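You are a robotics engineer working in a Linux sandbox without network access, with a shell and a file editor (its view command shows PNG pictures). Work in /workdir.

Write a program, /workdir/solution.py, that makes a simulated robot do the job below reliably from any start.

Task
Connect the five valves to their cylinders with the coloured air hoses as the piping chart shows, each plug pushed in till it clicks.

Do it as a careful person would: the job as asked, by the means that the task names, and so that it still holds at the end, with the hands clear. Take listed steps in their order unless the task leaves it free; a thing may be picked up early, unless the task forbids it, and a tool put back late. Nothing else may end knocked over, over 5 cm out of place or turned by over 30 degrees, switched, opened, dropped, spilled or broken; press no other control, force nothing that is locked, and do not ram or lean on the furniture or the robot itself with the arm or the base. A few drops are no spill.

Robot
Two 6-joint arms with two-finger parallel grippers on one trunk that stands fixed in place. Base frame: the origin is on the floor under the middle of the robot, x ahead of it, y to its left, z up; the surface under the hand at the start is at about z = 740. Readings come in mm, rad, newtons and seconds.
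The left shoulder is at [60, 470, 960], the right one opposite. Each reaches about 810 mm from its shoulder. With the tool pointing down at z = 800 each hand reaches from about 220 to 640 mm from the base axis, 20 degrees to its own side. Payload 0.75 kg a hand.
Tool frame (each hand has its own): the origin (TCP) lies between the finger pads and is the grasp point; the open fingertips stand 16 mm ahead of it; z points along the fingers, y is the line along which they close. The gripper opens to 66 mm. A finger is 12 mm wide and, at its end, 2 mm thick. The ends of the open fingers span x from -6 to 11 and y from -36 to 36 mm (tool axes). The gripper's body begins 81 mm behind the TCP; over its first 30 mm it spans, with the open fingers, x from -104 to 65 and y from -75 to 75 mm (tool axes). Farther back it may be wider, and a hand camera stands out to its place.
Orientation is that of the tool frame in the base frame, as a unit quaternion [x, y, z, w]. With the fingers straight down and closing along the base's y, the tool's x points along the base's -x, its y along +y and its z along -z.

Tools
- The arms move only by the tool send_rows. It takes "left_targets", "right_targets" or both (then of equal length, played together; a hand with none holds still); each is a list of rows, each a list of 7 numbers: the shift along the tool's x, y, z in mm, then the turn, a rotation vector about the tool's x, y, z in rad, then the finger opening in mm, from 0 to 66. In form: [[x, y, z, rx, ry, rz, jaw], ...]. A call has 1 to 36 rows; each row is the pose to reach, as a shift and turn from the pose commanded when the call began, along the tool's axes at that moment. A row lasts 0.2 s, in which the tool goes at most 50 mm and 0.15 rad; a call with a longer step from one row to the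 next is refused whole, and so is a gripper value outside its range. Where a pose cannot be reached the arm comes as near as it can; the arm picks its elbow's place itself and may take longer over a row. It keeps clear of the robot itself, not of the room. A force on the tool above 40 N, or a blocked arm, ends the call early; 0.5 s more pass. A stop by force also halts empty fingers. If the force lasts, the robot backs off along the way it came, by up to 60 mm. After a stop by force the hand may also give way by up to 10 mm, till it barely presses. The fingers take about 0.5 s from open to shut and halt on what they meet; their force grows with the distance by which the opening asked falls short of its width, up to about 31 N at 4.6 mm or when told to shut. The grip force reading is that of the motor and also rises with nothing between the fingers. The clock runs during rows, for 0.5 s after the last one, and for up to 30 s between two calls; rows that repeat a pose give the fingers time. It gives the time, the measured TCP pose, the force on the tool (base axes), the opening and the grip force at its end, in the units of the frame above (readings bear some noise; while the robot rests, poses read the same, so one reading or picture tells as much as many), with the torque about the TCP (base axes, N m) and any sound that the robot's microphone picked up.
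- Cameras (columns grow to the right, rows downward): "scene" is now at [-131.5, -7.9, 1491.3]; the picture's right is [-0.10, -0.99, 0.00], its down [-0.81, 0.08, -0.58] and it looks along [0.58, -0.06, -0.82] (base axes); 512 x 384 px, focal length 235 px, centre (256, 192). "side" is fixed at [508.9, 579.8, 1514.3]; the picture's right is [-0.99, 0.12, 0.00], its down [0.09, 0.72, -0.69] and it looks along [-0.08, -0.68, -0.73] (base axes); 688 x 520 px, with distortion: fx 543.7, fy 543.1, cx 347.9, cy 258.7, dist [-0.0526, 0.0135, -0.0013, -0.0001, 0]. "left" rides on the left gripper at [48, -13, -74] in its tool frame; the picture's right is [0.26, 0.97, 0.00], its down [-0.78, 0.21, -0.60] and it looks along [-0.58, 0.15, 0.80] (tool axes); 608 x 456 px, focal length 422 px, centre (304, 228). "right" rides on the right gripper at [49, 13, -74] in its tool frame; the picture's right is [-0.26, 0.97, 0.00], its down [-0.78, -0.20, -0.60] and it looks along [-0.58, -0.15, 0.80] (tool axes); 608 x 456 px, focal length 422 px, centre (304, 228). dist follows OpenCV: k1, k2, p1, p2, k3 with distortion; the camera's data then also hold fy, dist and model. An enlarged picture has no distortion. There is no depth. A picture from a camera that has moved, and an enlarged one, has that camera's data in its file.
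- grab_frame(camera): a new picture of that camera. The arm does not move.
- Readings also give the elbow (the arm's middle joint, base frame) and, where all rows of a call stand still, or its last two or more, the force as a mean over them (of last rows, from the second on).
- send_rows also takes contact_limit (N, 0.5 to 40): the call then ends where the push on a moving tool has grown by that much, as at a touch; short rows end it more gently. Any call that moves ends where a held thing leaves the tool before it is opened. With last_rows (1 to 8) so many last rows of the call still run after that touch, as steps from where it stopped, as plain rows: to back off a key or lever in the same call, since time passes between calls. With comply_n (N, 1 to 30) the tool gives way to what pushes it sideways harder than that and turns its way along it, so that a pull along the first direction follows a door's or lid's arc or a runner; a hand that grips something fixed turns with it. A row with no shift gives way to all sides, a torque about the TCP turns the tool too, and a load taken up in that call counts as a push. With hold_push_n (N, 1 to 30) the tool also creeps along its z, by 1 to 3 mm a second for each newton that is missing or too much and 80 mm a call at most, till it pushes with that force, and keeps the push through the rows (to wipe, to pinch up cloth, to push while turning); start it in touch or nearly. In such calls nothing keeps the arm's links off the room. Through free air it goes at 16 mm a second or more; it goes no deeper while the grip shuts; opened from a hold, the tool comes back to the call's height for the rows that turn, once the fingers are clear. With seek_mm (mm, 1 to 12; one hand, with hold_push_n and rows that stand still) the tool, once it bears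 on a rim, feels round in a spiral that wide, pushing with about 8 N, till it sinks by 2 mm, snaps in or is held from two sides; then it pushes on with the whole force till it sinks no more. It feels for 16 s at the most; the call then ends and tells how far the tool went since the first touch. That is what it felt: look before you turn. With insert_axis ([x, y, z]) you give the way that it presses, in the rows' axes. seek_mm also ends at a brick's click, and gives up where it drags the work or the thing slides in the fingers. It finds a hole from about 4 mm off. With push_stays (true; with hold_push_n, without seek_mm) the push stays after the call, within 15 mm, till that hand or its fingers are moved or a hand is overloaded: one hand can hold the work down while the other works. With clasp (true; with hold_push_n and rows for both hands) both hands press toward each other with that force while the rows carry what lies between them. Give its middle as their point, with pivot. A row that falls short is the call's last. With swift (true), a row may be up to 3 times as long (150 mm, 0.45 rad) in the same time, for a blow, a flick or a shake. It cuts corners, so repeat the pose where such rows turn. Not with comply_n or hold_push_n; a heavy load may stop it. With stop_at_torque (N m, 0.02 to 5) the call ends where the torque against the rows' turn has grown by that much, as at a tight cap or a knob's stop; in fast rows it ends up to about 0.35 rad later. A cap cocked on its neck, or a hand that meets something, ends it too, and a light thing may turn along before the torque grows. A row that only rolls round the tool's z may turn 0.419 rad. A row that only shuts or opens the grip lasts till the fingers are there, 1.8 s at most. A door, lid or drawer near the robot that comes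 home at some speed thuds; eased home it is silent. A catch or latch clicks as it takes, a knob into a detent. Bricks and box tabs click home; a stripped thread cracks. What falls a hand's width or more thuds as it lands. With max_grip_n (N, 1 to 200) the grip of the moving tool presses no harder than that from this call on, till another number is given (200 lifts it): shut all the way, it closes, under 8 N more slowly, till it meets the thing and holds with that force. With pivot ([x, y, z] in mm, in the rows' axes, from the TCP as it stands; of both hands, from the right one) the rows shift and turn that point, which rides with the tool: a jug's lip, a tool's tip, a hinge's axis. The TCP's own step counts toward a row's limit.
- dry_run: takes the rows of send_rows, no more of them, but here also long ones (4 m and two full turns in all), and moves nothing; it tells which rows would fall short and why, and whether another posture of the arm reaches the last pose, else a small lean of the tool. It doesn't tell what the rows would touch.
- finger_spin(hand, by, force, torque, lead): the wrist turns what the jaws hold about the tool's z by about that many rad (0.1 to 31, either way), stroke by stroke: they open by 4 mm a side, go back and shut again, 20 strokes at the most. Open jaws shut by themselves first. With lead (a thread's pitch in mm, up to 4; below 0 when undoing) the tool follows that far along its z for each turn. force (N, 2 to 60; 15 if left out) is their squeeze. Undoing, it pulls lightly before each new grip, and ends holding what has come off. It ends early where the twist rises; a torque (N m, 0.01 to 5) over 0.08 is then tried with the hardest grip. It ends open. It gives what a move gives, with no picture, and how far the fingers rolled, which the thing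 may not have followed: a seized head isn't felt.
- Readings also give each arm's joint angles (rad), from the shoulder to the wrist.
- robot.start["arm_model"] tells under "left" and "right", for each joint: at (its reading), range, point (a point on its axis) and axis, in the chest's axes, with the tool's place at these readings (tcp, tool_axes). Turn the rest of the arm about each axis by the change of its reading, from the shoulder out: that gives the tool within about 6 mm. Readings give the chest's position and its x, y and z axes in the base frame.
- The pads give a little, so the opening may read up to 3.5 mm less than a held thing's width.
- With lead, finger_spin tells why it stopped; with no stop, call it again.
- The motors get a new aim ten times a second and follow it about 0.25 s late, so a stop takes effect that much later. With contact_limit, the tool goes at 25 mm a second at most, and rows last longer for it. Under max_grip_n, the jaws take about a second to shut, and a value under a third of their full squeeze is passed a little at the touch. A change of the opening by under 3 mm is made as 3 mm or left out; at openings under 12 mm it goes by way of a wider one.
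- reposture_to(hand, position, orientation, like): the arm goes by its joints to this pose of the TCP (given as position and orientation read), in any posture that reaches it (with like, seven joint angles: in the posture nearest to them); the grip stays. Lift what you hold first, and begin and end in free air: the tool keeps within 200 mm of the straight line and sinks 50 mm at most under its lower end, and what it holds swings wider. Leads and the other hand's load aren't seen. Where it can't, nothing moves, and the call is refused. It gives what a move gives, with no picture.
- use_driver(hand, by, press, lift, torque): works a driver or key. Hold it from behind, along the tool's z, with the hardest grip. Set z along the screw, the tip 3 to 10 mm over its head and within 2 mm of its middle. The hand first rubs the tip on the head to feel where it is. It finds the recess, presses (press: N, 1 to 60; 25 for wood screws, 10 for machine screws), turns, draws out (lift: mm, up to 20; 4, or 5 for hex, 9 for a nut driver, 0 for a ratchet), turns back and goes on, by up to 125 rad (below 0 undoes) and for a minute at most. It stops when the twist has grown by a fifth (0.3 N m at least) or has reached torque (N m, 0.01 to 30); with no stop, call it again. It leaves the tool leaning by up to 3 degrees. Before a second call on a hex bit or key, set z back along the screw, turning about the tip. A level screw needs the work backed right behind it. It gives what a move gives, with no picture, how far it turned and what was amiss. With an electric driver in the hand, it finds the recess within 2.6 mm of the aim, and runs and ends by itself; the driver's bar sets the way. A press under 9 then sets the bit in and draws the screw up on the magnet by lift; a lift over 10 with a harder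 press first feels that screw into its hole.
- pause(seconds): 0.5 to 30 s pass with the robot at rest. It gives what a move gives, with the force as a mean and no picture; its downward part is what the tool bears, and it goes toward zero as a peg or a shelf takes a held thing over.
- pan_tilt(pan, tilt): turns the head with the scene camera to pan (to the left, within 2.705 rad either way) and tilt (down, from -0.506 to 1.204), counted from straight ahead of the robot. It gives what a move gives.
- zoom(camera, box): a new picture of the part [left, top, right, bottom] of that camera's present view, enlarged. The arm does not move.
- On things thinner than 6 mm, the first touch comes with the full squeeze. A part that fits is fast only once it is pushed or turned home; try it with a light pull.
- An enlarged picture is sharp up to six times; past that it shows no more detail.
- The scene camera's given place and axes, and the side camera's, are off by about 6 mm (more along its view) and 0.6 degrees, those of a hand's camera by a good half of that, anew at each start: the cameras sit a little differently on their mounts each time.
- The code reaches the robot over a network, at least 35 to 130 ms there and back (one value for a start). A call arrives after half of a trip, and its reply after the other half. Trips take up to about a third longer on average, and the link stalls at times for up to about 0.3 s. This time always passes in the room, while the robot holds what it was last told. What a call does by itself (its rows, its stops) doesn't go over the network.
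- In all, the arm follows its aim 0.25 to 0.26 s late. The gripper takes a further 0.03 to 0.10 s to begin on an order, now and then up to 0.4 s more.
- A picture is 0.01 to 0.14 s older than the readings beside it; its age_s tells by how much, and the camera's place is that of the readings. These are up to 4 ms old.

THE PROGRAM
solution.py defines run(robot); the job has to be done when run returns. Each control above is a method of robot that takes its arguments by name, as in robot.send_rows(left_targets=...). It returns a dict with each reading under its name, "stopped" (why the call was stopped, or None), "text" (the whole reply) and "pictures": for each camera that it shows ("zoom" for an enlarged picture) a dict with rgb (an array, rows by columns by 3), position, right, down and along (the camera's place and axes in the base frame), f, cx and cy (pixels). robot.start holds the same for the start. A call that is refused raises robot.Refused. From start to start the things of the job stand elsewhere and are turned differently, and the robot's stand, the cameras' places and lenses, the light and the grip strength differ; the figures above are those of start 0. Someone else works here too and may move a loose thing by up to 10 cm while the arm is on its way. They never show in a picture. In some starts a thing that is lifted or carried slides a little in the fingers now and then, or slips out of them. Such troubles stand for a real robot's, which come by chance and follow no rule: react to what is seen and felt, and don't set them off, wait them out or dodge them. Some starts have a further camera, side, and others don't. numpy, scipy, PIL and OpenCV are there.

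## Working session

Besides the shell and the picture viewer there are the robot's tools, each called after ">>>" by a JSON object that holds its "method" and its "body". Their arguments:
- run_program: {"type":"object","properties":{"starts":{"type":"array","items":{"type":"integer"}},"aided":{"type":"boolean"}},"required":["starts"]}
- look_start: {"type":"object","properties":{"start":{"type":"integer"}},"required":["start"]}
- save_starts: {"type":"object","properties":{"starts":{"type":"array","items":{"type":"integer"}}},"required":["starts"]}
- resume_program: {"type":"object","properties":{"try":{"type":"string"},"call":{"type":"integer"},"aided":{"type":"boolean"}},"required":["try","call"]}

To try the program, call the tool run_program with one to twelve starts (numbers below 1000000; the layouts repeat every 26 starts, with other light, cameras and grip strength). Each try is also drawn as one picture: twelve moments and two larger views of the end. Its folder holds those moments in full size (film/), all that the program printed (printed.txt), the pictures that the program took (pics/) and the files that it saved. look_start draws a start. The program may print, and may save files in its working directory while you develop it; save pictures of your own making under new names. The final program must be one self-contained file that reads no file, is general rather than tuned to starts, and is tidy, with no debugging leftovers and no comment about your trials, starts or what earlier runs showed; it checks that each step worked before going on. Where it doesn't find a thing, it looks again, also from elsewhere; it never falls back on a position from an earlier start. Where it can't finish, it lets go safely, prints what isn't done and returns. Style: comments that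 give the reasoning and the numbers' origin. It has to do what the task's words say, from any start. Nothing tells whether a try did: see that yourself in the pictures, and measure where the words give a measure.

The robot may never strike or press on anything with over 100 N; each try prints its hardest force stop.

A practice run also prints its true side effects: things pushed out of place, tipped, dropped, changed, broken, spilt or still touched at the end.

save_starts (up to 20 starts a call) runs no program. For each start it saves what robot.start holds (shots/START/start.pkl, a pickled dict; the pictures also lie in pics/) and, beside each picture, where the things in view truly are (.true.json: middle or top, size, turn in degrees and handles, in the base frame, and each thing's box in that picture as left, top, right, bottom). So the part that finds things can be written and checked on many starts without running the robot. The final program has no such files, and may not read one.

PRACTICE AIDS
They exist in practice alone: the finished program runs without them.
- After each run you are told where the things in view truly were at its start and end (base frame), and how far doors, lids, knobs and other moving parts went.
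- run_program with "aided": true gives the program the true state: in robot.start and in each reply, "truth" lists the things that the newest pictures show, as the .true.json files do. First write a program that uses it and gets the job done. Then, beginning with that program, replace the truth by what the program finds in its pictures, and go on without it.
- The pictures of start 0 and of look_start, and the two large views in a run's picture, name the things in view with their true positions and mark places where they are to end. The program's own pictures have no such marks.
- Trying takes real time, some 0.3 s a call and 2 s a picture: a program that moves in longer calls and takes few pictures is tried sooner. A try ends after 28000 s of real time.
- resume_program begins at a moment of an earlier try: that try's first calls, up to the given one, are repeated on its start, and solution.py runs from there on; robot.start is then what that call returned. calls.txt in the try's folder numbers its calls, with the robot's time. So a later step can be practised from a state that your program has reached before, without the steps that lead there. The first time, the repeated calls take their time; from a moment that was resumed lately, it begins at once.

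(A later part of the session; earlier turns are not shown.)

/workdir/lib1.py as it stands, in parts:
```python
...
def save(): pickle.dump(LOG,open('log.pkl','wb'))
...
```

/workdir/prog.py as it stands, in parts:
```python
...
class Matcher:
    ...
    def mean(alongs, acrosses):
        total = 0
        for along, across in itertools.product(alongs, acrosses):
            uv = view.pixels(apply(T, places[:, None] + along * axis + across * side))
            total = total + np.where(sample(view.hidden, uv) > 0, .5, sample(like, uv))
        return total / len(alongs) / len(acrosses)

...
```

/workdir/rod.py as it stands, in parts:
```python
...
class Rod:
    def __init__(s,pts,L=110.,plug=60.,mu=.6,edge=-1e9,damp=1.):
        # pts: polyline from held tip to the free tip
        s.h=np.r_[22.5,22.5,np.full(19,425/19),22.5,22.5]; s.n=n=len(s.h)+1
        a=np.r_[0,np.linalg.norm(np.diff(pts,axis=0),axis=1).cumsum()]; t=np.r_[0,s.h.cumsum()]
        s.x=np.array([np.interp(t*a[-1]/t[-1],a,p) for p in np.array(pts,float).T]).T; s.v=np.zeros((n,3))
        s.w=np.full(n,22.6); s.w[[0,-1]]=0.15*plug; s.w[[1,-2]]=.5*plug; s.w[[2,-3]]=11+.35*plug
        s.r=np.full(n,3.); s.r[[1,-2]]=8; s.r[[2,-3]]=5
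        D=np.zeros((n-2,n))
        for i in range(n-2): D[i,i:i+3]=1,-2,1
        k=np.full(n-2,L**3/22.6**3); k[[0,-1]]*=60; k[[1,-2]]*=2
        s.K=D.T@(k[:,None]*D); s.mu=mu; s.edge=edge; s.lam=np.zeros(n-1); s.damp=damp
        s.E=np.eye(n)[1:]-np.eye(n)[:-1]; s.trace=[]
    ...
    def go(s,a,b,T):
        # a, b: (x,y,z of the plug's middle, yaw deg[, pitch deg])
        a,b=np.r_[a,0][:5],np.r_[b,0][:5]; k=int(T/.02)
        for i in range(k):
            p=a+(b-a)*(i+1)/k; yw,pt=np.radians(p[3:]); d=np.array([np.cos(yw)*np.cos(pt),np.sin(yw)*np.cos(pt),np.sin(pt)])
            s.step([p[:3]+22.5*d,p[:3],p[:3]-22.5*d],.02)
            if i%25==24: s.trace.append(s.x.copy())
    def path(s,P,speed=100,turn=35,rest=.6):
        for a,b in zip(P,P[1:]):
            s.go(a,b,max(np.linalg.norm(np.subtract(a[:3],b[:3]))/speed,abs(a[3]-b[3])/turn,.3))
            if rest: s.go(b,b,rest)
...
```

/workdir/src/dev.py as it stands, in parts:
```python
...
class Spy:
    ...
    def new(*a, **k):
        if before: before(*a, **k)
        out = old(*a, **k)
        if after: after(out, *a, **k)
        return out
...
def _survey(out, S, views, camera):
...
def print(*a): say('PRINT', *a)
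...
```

```bash
cd /workdir && for s in 2 0 4; do grep -E " AT |VARIANT|UNREACH|STOP" runs/024_start$s/dev.txt | cut -c1-170; done; grep -E -A14 "^\[320 " runs/023_start8/dev.txt | cut -c1-260 | head -12
```

```text
[42 72s] VARIANT 0
[43 72s] AT start [ -90.1 -214.8   50.4] yaw -86 hose [-136.7    4.5   18.9] plug [-194.7  221.9    8.1] plug [ -97.6 -215.2   50.7]
[45 76s] AT  [ -99.5 -218.2  249.5] yaw -44 hose [-185.   -63.1  133.9] plug [-190.8  118.    11. ] plug [-105.5 -218.4  250.7]
[47 81s] AT  [-101.1 -213.3  493. ] yaw 1 hose [-207.4 -218.4  326.8] plug [-229.5 -227.5  103.8] plug [-107.4 -213.6  493.7]
[49 84s] AT  [-111.3 -399.8  491.7] yaw -0 hose [-225.5 -424.6  329.7] plug [-258.3 -463.8  110.7] plug [-116.6 -399.7  491.6]
[51 85s] AT  [-111.3 -399.8  491.2] yaw -0 hose [-218.7 -401.5  324.7] plug [-240.8 -406.6  101.7] plug [-116.6 -399.7  491.6]
[53 87s] AT  [-111.6 -329.3  419.8] yaw 0 hose [-219.5 -327.5  253.7] plug [-241.6 -324.5   30.7] plug [-117.3 -329.6  419.7]
[55 89s] AT  [-113.5 -260.   340. ] yaw 0 hose [-262.2 -255.8  205.8] plug [-276.7 -316.9   16.8] plug [-119.  -259.6  340.7]
[57 92s] AT  [-112.1 -170.2  240.8] yaw -0 hose [-262.9 -179.8  123.8] plug [-275.8 -307.8    7.8] plug [-117.9 -169.5  241.8]
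[59 94s] AT  [-114.2  -83.   146.7] yaw 0 hose [-270.3  -36.8   12.9] plug [-348.8    2.6 -191. ] plug [-120.8  -81.5  147.8]
[61 96s] AT  [-85.7 -76.5  39. ] yaw 1 hose [-277.   -73.8  -38.1] plug [-354.1  -76.4 -225. ] plug [-91.9 -75.1  39.8]
[42 73s] VARIANT 1
[43 73s] AT start [-132.7 -342.9   52.3] yaw -79 hose [-172.7 -132.3   19.7] plug [-210.6   89.9    9.1] plug [-134.7 -351.5   51.3]
[45 76s] AT  [-132.1 -398.8  199.5] yaw -90 hose [-150.9 -214.5  100.5] plug [-189.1  -16.2    9.9] plug [-134.7 -409.8  198.2]
[47 80s] AT  [-170.9 -461.   490.9] yaw -90 hose [-172.4 -364.8  325.3] plug [-172.5 -332.5  103.4] plug [-174.7 -474.1  489.1]
[49 81s] AT  [-169.3 -460.6  489.5] yaw -90 hose [-172.3 -349.8  329.3] plug [-175.3 -292.5  111.4] plug [-173.7 -473.1  488.1]
[51 88s] AT  [ -88.  -398.9  489.8] yaw -0 hose [-183.6 -402.8  320.3] plug [-192.8 -395.3   97.3] plug [ -88.4 -411.5  489.1]
[53 94s] AT  [-169.5 -331.   490.9] yaw 70 hose [-207.7 -436.7  324.2] plug [-217.1 -461.2  101.2] plug [-170.  -339.1  490.4]
[55 94s] AT  [-169.3 -331.5  490.4] yaw 70 hose [-206.7 -431.7  322.2] plug [-213.  -446.3   99.2] plug [-170.  -340.1  490.4]
[57 97s] AT  [-169.  -298.7  398. ] yaw 70 hose [-212.7 -414.5  242.3] plug [-218.1 -427.1   23.3] plug [-169.  -306.   398.4]
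[59 99s] AT  [-169.2 -231.   300.6] yaw 70 hose [-240.7 -397.3  199.3] plug [-228.1 -434.    18.3] plug [-168.8 -237.8  300.5]
[61 101s] AT  [-160.4 -147.6  201.6] yaw 60 hose [-208.5 -336.3  100.4] plug [-204.6 -536.1    8.1] plug [-159.5 -153.7  202.7]
[63 109s] AT  [-112.6  -84.5  131.3] yaw 30 hose [-210.2 -257.2   57.5] plug [-228.3 -470.     7.2] plug [-111.3  -91.8  131.7]
[65 112s] AT  [-87.4 -80.6  38. ] yaw 1 hose [-212.1 -229.1   13.6] plug [-238.2 -447.     7.3] plug [-85.4 -87.8  38.7]
[42 69s] VARIANT 2
[43 69s] AT start [-123.3 -277.6   50.2] yaw -88 hose [-133.5  -57.5   20.2] plug [-142.7  167.5    8.2] plug [-124.3 -281.5   51.3]
[45 73s] AT  [-124.1 -400.3  200.5] yaw -90 hose [-129.4 -206.5  102.3] plug [-136.5   -5.5    9.2] plug [-126.2 -403.5  201.3]
[47 77s] AT  [-171.  -461.1  490.3] yaw -90 hose [-174.3 -354.5  326.3] plug [-177.2 -318.5  104.3] plug [-173.2 -464.4  490.3]
[49 78s] AT  [-170.7 -460.6  490.6] yaw -90 hose [-190.3 -346.5  330.3] plug [-217.3 -299.6  112.3] plug [-173.2 -463.4  491.3]
[51 85s] AT  [ -90.  -400.4  490.5] yaw -0 hose [-193.2 -395.5  324.3] plug [-216.2 -390.6  102.3] plug [ -90.3 -401.3  491.3]
[53 90s] AT  [-169.7 -330.4  490. ] yaw 70 hose [-203.2 -426.5  324.3] plug [-204.1 -450.6  101.3] plug [-170.3 -329.4  490.3]
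[55 91s] AT  [-168.8 -330.3  490.9] yaw 70 hose [-212.2 -418.5  324.3] plug [-226.1 -427.6  100.3] plug [-170.3 -329.4  491.3]
[57 94s] AT  [-170.6 -329.4  400.2] yaw 80 hose [-195.2 -445.5  243.3] plug [-204.1 -479.6   23.3] plug [-171.3 -328.4  400.3]
[59 96s] AT  [-168.7 -299.8  300.8] yaw 80 hose [-195.1 -471.5  200.3] plug [-204.1 -494.6   19.3] plug [-169.3 -298.5  301.3]
[61 98s] AT  [-169.1 -200.8  200.3] yaw 80 hose [-165.2 -404.5  156.3] plug [-195.1 -494.6   18.3] plug [-169.4 -200.5  200.3]
[63 101s] AT  [-171.1  -84.6   97.9] yaw 80 hose [-195.2 -300.6   41.3] plug [-206.  -521.6    8.3] plug [-170.5  -84.5   97.2]
[63 101s] UNREACHABLE -114 -85 100 40
[66 116s] AT  [-85.2 -80.2  39.1] yaw -0 hose [-198.3 -231.6   13.3] plug [-228.1 -450.6    7.3] plug [-84.4 -82.5  39.2]
[320 490s]  took gap 13.9 held [ 6.4  0.  10.5] lean 41.3 skew 0.0
[320 490s] PLUG blue VALVE B 0.0 far [-175.  -286.   -31.3]
[321 490s]     search share 0.90 x [0.  0.  0.1] [-25.7   0.3   0.3]
[321 490s]  felt held [ 6.3 -0.  10.4] lean 41.6 skew 0.3 share 0.90
[322 498s]   carried [-218.6 -266.8  438.5] err [  3.2  21.6 -11.9] F [ 1.5 18.6  3.5]
[323 499s] STOPPED stopped in row 3 (right hand): the arm was blocked (upper arm on something outside); the commanded pose is now the measured one
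[323 499s] PRINT Setback with the blue hose for VALVE B: stopped in row 3 (right hand): the arm was blocked (upper arm on something outside); the commanded pose is now the measured one
[324 501s] LAY [-239.  -288.   -31.3] yaw -90 pitch 0.0
[325 507s]   carried [-240.6 -288.2   -2.1] err [-1.3 -2.3  0.6] F [-2.4 -4.   2.8]
[328 510s] heard: thud
[329 516s] heard: thud
[356 528s] Traceback (most recent call last):
```

```bash
cd /workdir && sed -i 's/damp=1.):/damp=1.,free=425):/; s/np.full(19,425\/19)/np.full(19,free\/19)/' rod.py && cat > t17.py <<'E'
import os; os.environ['OPENBLAS_NUM_THREADS']='1'
from rod import *
import re,itertools
def data(run):
    out=[]
    for l in open(run+'/dev.txt'):
        if ' AT ' in l:
            v=[np.array(m.split(),float) for m in re.findall(r'\[([-\d. ]+)\]',l)]; yaw=float(re.search(r'yaw (\S+)',l)[1])
            out.append((np.r_[v[3],yaw],v[1],v[2]))
    return out
D=[data('runs/024_start%d'%s) for s in (2,0,4)]
for L,plug,mu in itertools.product((105,120,135),(60,130,220),(.5,.9)):
    errs=[]
    for d in D:
        p=d[0][0]; r=Rod(np.array([p[:3],p[:3]-[0,0,0]+ (d[0][2]-p[:3])*1.1]),L=L,plug=plug,mu=mu,edge=-311,damp=2.5,free=415); r.go(p,p,1); e=[]
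        for a,b in zip(d,d[1:]):
            r.path([a[0],b[0]],speed=80); e.append(np.r_[r.x[-2]-b[2],r.x[2:-2].mean(0)-b[1]])
        errs.append(np.array(e))
    print(L,plug,mu,*[np.linalg.norm(e[:,:3],axis=1).round().astype(int)[[0,3,5,6,7,-1]] for e in errs],errs[1][5].round())
E
python3 t17.py
```

```text
105 60 0.5 [ 13  36  61  61 408 380] [13 28 28 12 31 43] [ 15  40  32  48  61 135] [ 11.  17. -19.   9.  14. -15.]
105 60 0.9 [ 10  36  61  61 407 370] [10 28 28 12 34 47] [11 40 32 48 59 96] [ 11.  17. -19.   9.  14. -15.]
105 130 0.5 [ 10  43  67  68 411 376] [11 33 35 16 38 51] [14 48 37 54 62 76] [ 13.  24. -21.  10.  18. -17.]
105 130 0.9 [ 13  43  67  67 411 373] [ 4 33 35 16 38 51] [ 5 48 37 54 62 50] [ 13.  24. -21.  10.  18. -17.]
105 220 0.5 [ 11  50  73  74 415 377] [ 8 38 41 20 42 56] [ 9 54 43 59 68 46] [ 15.  29. -24.  12.  23. -19.]
105 220 0.9 [ 16  50  73  74 415 376] [ 5 38 41 19 41 55] [ 2 54 43 59 68 43] [ 15.  29. -24.  12.  23. -19.]
120 60 0.5 [  7  17  37  39 397 378] [ 5 23 13  8 21 32] [ 6 22 23 31 38 75] [  4.  -1. -12.   4.   2.  -8.]
120 60 0.9 [ 10  17  37  38 397 360] [ 3 23 13  8 21 22] [  2  22  23  31  38 116] [  4.  -1. -12.   4.   2.  -8.]
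120 130 0.5 [  9  26  47  47 401 368] [ 3 23 18  9 27 22] [ 4 31 25 40 46 81] [  8.   8. -15.   6.   8. -11.]
120 130 0.9 [ 12  26  47  47 401 362] [ 5 23 18  9 26 38] [ 3 31 25 40 46 84] [  8.   8. -15.   6.   8. -11.]
120 220 0.5 [ 11  34  55  56 405 367] [ 4 27 26 12 32 39] [ 2 39 30 47 54 73] [ 10.  15. -18.   8.  13. -13.]
120 220 0.9 [ 15  34  55  55 405 366] [ 8 27 26 12 31 43] [ 5 39 30 47 54 48] [ 10.  15. -18.   8.  13. -13.]
135 60 0.5 [  7  15  11  12 395 143] [ 6 37 23 22 12 16] [ 4 17 32 11 14 66] [ -3. -23.  -3.   0. -10.  -2.]
135 60 0.9 [ 10  15  11  12 381 350] [ 8 37 23 22 12 16] [  6  17  32  12  14 104] [ -3. -23.  -3.   0. -10.  -2.]
135 130 0.5 [  8  10  25  27 391 373] [ 7 27 13 12 15 17] [ 5 16 24 24 27 50] [  1. -11.  -8.   2.  -3.  -5.]
135 130 0.9 [ 12  10  25  27 391 352] [10 27 13 12 15 19] [ 8 16 24 24 27 85] [  1. -11.  -8.   2.  -3.  -5.]
135 220 0.5 [ 10  17  36  38 396 359] [ 8 22 12  8 21 13] [ 6 23 22 33 37 60] [  5.  -0. -11.   4.   2.  -8.]
135 220 0.9 [ 14  17  36  38 395 357] [11 22 12  8 21 31] [ 8 23 22 33 37 69] [  5.  -0. -11.   4.   2.  -8.]
```

```bash
cd /workdir && python3 - <<'E'
from PIL import Image
import glob
fs=sorted(glob.glob('runs/023_start9/d*_survey.jpg'))[1:3]
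o=Image.new('RGB',(1160,920))
for i,f in enumerate(fs): o.paste(Image.open(f).resize((1160,460)),(0,460*i))
o.save('v/a.png')
E
cat t12.py
```

```text
from t9 import *
def surveys(run):
    D=pickle.load(open(run+'/log.pkl','rb'))
    for l in D['log']:
        if l['kind']=='survey':
            n=l['n']
            try: views=[loadpic(run,n-k)[0] for k in range(l['count'])]
            except ValueError: continue
            yield n,views,l['camera'],D
def show(S):
    im=(255*(S.image[...,::-1]/255)**.75).astype('uint8')
    px=lambda p:(int((p[1]-S.YS[0])/2),int((p[0]-S.XS[0])/2))
    for c,l in S.lines.items():
        if len(l): cv2.polylines(im,[np.array([px(p) for p in l])],False,(255,255,255),1);[cv2.circle(im,px(p),4,(255,0,255),1) for p in l[[0,-1]]]
    for c,l in S.plugs.items():
        for F in l: cv2.arrowedLine(im,px(F[:3,3]),px(apply(F,[50,0,0])),(0,255,255),1)
    return flip(im)
if __name__=='__main__':
    ims=[]
    for run in sys.argv[1:]:
        for n,views,cam,D in surveys(run):
            t=time.time();S=Survey(views,cam);ims.append(show(S))
            print(n,[len(l)*5 for l in S.lines.values()],np.array([int(S.shows_plug(p,c)) for p,c in enumerate(D['colours'])]),'%.1fs'%(time.time()-t))
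    mont(ims,3,'v/a.png')
```

View /workdir/v/a.png

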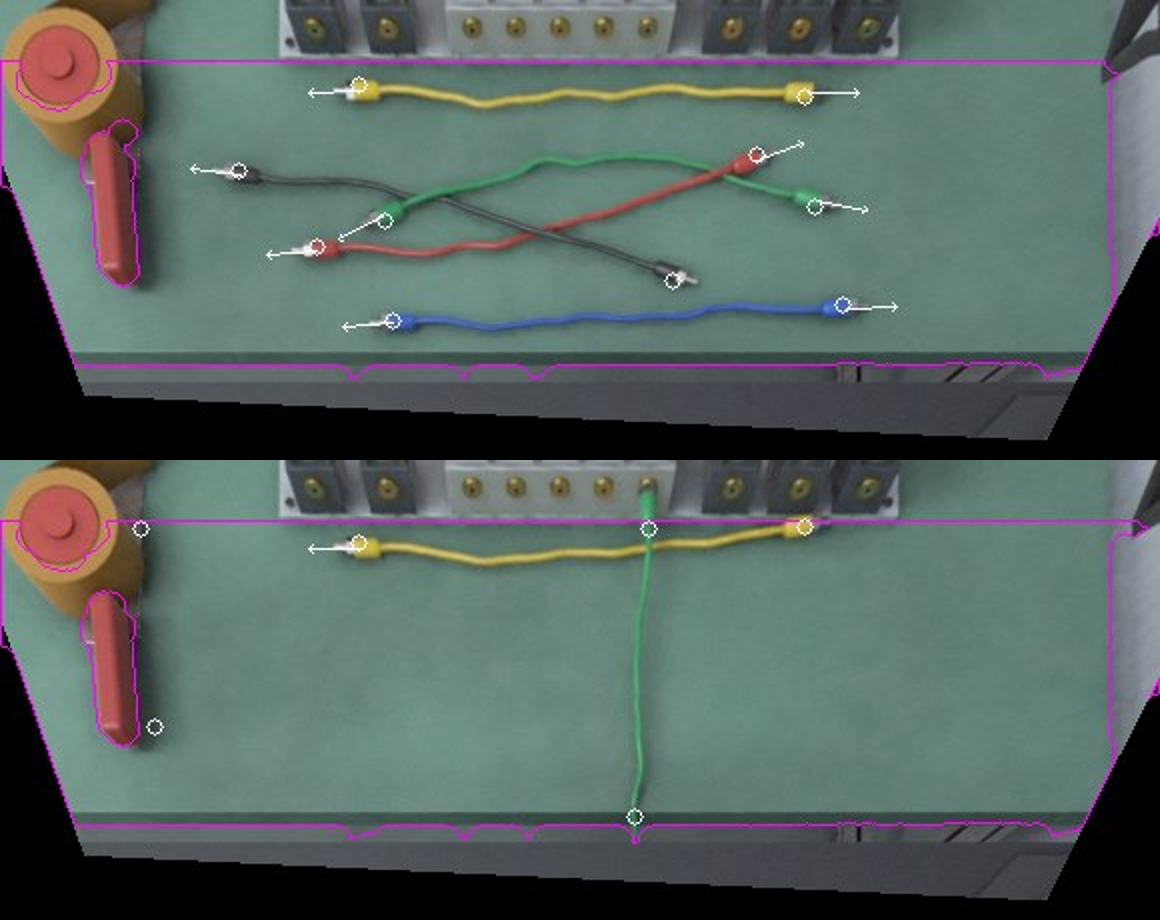

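```bash
cd /workdir && cat t9.py | head -40; ls runs | sed 's/_start.*//' | uniq -c | tr '\n' ' '
```

```text
from util import *
import sys,json,os
def loadpic(run,n):
    calls=[int(l.split()[0]) for l in open(run+'/calls.txt') if 'grab_frame' in l or 'zoom' in l]
    p=sorted([p for p in glob.glob(f'{run}/pics/*.png') if '/000_' not in p],key=lambda p:int(os.path.basename(p).split('_')[0]))[calls.index(n)];j=json.load(open(p[:-4]+'.json'));j['rgb']=cv2.imread(p)[...,::-1];return View(j),p.split('_')[-1][:-4]
def cases(run):
    D=pickle.load(open(run+'/log.pkl','rb'));gap={};out={}
    for l in D['log']:
        if l['kind']=='move': gap[l['side']]=l['gap']
        if l['kind']=='plugfit' and l['n'] not in out:
            v,side=loadpic(run,l['n']);h=[h for h in D['hands'] if h['side']==side][0];held=gap[side]<18
            for s in ([1 if side=='right' else -1] if held else (-1,1)): v.hide(apply(h['mount'],finger_hull(gap[side],s)),2 if held else 4)
            out[l['n']]=dict(l,view=v,held=held,mount=h['mount'],side=side,gap=gap[side])
    return out
def crop(view,colour,T,k=2,txt='',half=75):
    im=draw(view,lambda e:plug_edges(e,colour),T,k,mask=False,r=1.);c=(view.pixels(apply(T,[-5,0,0]))*k).astype(int)
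    im=flip(cv2.getRectSubPix(im,(2*half*k,2*half*k),(float(c[0]),float(c[1]))));cv2.putText(im,txt,(3,292),0,.5,(255,255,255),1);return im
if __name__=='__main__':
    C=cases(sys.argv[1]);ims=[]
    for n in map(int,sys.argv[2:]):
        c=C[n];t=time.time()
        prior=spread([4,.4,2.5],[40,3,.7]) if c['held'] else spread([5,3,3],[40,1.5,5])
        T=c['T']
        if c['held']:
            h=inverse(c['mount'])@T;x=unit(h[:3,0]*(1,0,1));z=np.cross(x,Y);T=c['mount']@frame(np.c_[x,Y,z],h[:3,3]*(1,0,1))
        f=fit_plug(c['view'],c['colour'],T,prior);d=numbers(inverse(c['T'])@f.pose);h=inverse(c['mount'])@f.pose
        print(n,c['colour'],'%.2f %.2f'%(f.share,f.score),'old %.2f'%c['share'],d[:3],'%.1fs'%(time.time()-t),(apply(h,GRIP*X),'tip',apply(h,TIP*X),'lean %.1f skew %.1f roll %.0f'%(np.arctan2(h[2,0],-h[0,0])/DEG,np.arcsin(h[1,0])/DEG,f.x[3]/DEG%60)) if c['held'] else '')
        ims.append(crop(c['view'],c['colour'],f.pose,txt='%d %.2f'%(n,f.share)))
    mont(ims,6,'v/a.png')
      1 003       1 004       1 005       1 006       1 007       1 008       1 009       1 010       1 011       1 012       1 013       1 014      10 015       1 016       1 017       1 018       1 019       1 020       2 021      12 022       4 023       3 024 
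```

```bash
cd /workdir && ls runs | grep 015; ls shots | wc -l; ls shots/13 shots/13/pics; ls *.py | tr '\n' ' '; sed -n 1,60p src/p4_scene.py
```

```text
015_start0
015_start1
015_start12
015_start14
015_start16
015_start23
015_start3
015_start5
015_start6
015_start8
26
shots/13:
pics
start.pkl

shots/13/pics:
000_left.json
000_left.png
000_left.true.json
000_right.json
000_right.png
000_right.true.json
000_scene.json
000_scene.png
000_scene.true.json
000_side.json
000_side.png
000_side.true.json
e6.py e7.py e8.py e9.py ed.py fing3.py kid.py kin.py last.py lib1.py mfit.py mont.py prog.py rod.py sfm.py solution.py start0_model.py t1.py t10.py t11.py t12.py t13.py t14.py t15.py t16.py t17.py t2.py t3.py t4.py t5.py t6.py t7.py t8.py t9.py util.py vis.py 

# ---------------------------------------------------------------- the head camera

def top_view(views, to_camera, xs, ys, z):
    """The pictures laid on a level plane, rows along X and columns along Y, and which one shows each place."""
    grid = np.stack(np.meshgrid(xs, ys, [z], indexing='ij'), -1)[:, :, 0]
    points = apply(to_camera, grid)
    pixels = [view.pixels(points) for view in views]
    margins = np.array([view.margin(uv) for view, uv in zip(views, pixels)])
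    source = np.where(margins.max(0) > 1, margins.argmax(0), -1)
    image = np.zeros(grid.shape, np.float32)
    for i, (view, uv) in enumerate(zip(views, pixels)):
        image[source == i] = sample(view.rgb, uv)[source == i]
    return image, source


def locate_rack(views, bench_z):
    """The rack's pose in the base frame and the head camera's in the rack's, or None."""
    camera, height = views[0].pose, bench_z - BENCH
    xs, ys = np.arange(330., 760), np.arange(-650., 600)
    image, _ = top_view(views, inverse(camera), xs, ys, height)
    r, g, b = cv2.split(np.log(image + 10))
    brass = np.clip(np.minimum(r, g) - b - .2, 0, .4)
    # A ring is brass with none above, below or beside it, which a yellow hose cannot mimic.
    spot = cv2.blur(brass, (15, 15))
    around = [np.roll(spot, k, axis) for axis in (0, 1) for k in (-20, 20)]
    spot = np.clip(spot - np.max(around, 0), 0, .12)
    guesses = []
    for yaw in np.arange(-20, 20.1, 1) * DEG:
        votes = sum(np.roll(spot, np.round([y * np.sin(yaw), -y * np.cos(yaw)]).astype(int), (0, 1)) for y in PORT_Y)
        i, j = np.unravel_index(votes.argmax(), votes.shape)
        guesses.append((votes.max(), yaw, xs[i], ys[j]))
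    _, yaw, x, y = max(guesses)
    rough = frame(spin(Z, yaw), (x, y, height))
    # The rack stands level on the bench; the camera is off by some 6 mm and 0.6 degrees.
    place = lambda e: rough @ nudge([e[6], e[7], 0, 0, 0, e[8]])
    prior = np.diag(np.array([6, 6, 10, .6 * DEG, .6 * DEG, .6 * DEG, 30, 30, 5 * DEG]) ** 2)
    fit = Fit(views, rack_edges, lambda e: nudge(e[:6]) @ inverse(camera) @ place(e), prior, [6, 4, 3, 2, 2])
    return (place(fit.x), inverse(fit.pose)) if fit.share > .6 else None


def zoom_tiles(robot, whole, corners):
    """Enlarged pictures, side by side and overlapping, that cover some points of the base frame."""
    uv = whole.pixels(apply(inverse(whole.pose), corners))
    low, high = np.maximum(uv.min(0), 0), np.minimum(uv.max(0), whole.size)
    height = high[1] - low[1]
    width = min(height * 4 / 3, high[0] - low[0])
    count = int(np.ceil((high[0] - low[0] - 20) / (width - 20)))
    boxes = [[left, low[1], left + width, high[1]] for left in np.linspace(low[0], high[0] - width, count)]
    return [zoom(robot, 'scene', b) for b in boxes]


def grab(robot, camera):
    return View(robot.grab_frame(camera=camera)['pictures'][camera])


def zoom(robot, camera, edges):
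    return View(robot.zoom(camera=camera, box=[int(round(e)) for e in edges])['pictures']['zoom'])
```

```bash
cd /workdir && ls runs/021* -d; ls runs/015_start14 | head; python3 - <<'E'
import glob,cv2,numpy as np
ims=[]
for r in sorted(glob.glob('runs/022_start*'),key=lambda r:int(r.split('start')[1]))+glob.glob('runs/021_start1'):
    im=cv2.imread(sorted(glob.glob(r+'/d*_survey.jpg'))[0])[15:190,70:520]; im=cv2.resize(im,None,fx=1.3,fy=1.3,interpolation=cv2.INTER_CUBIC)
    cv2.putText(im,r.split('start')[1],(3,20),0,.7,(0,0,255),2); ims.append(im)
while len(ims)%3: ims.append(ims[0]*0)
cv2.imwrite('v/a.png',np.vstack([np.hstack(ims[i:i+3]) for i in range(0,len(ims),3)]))
E
```

```text
runs/021_start0
runs/021_start1
calls.txt
film
film.png
pics
printed.txt
solution.py
```

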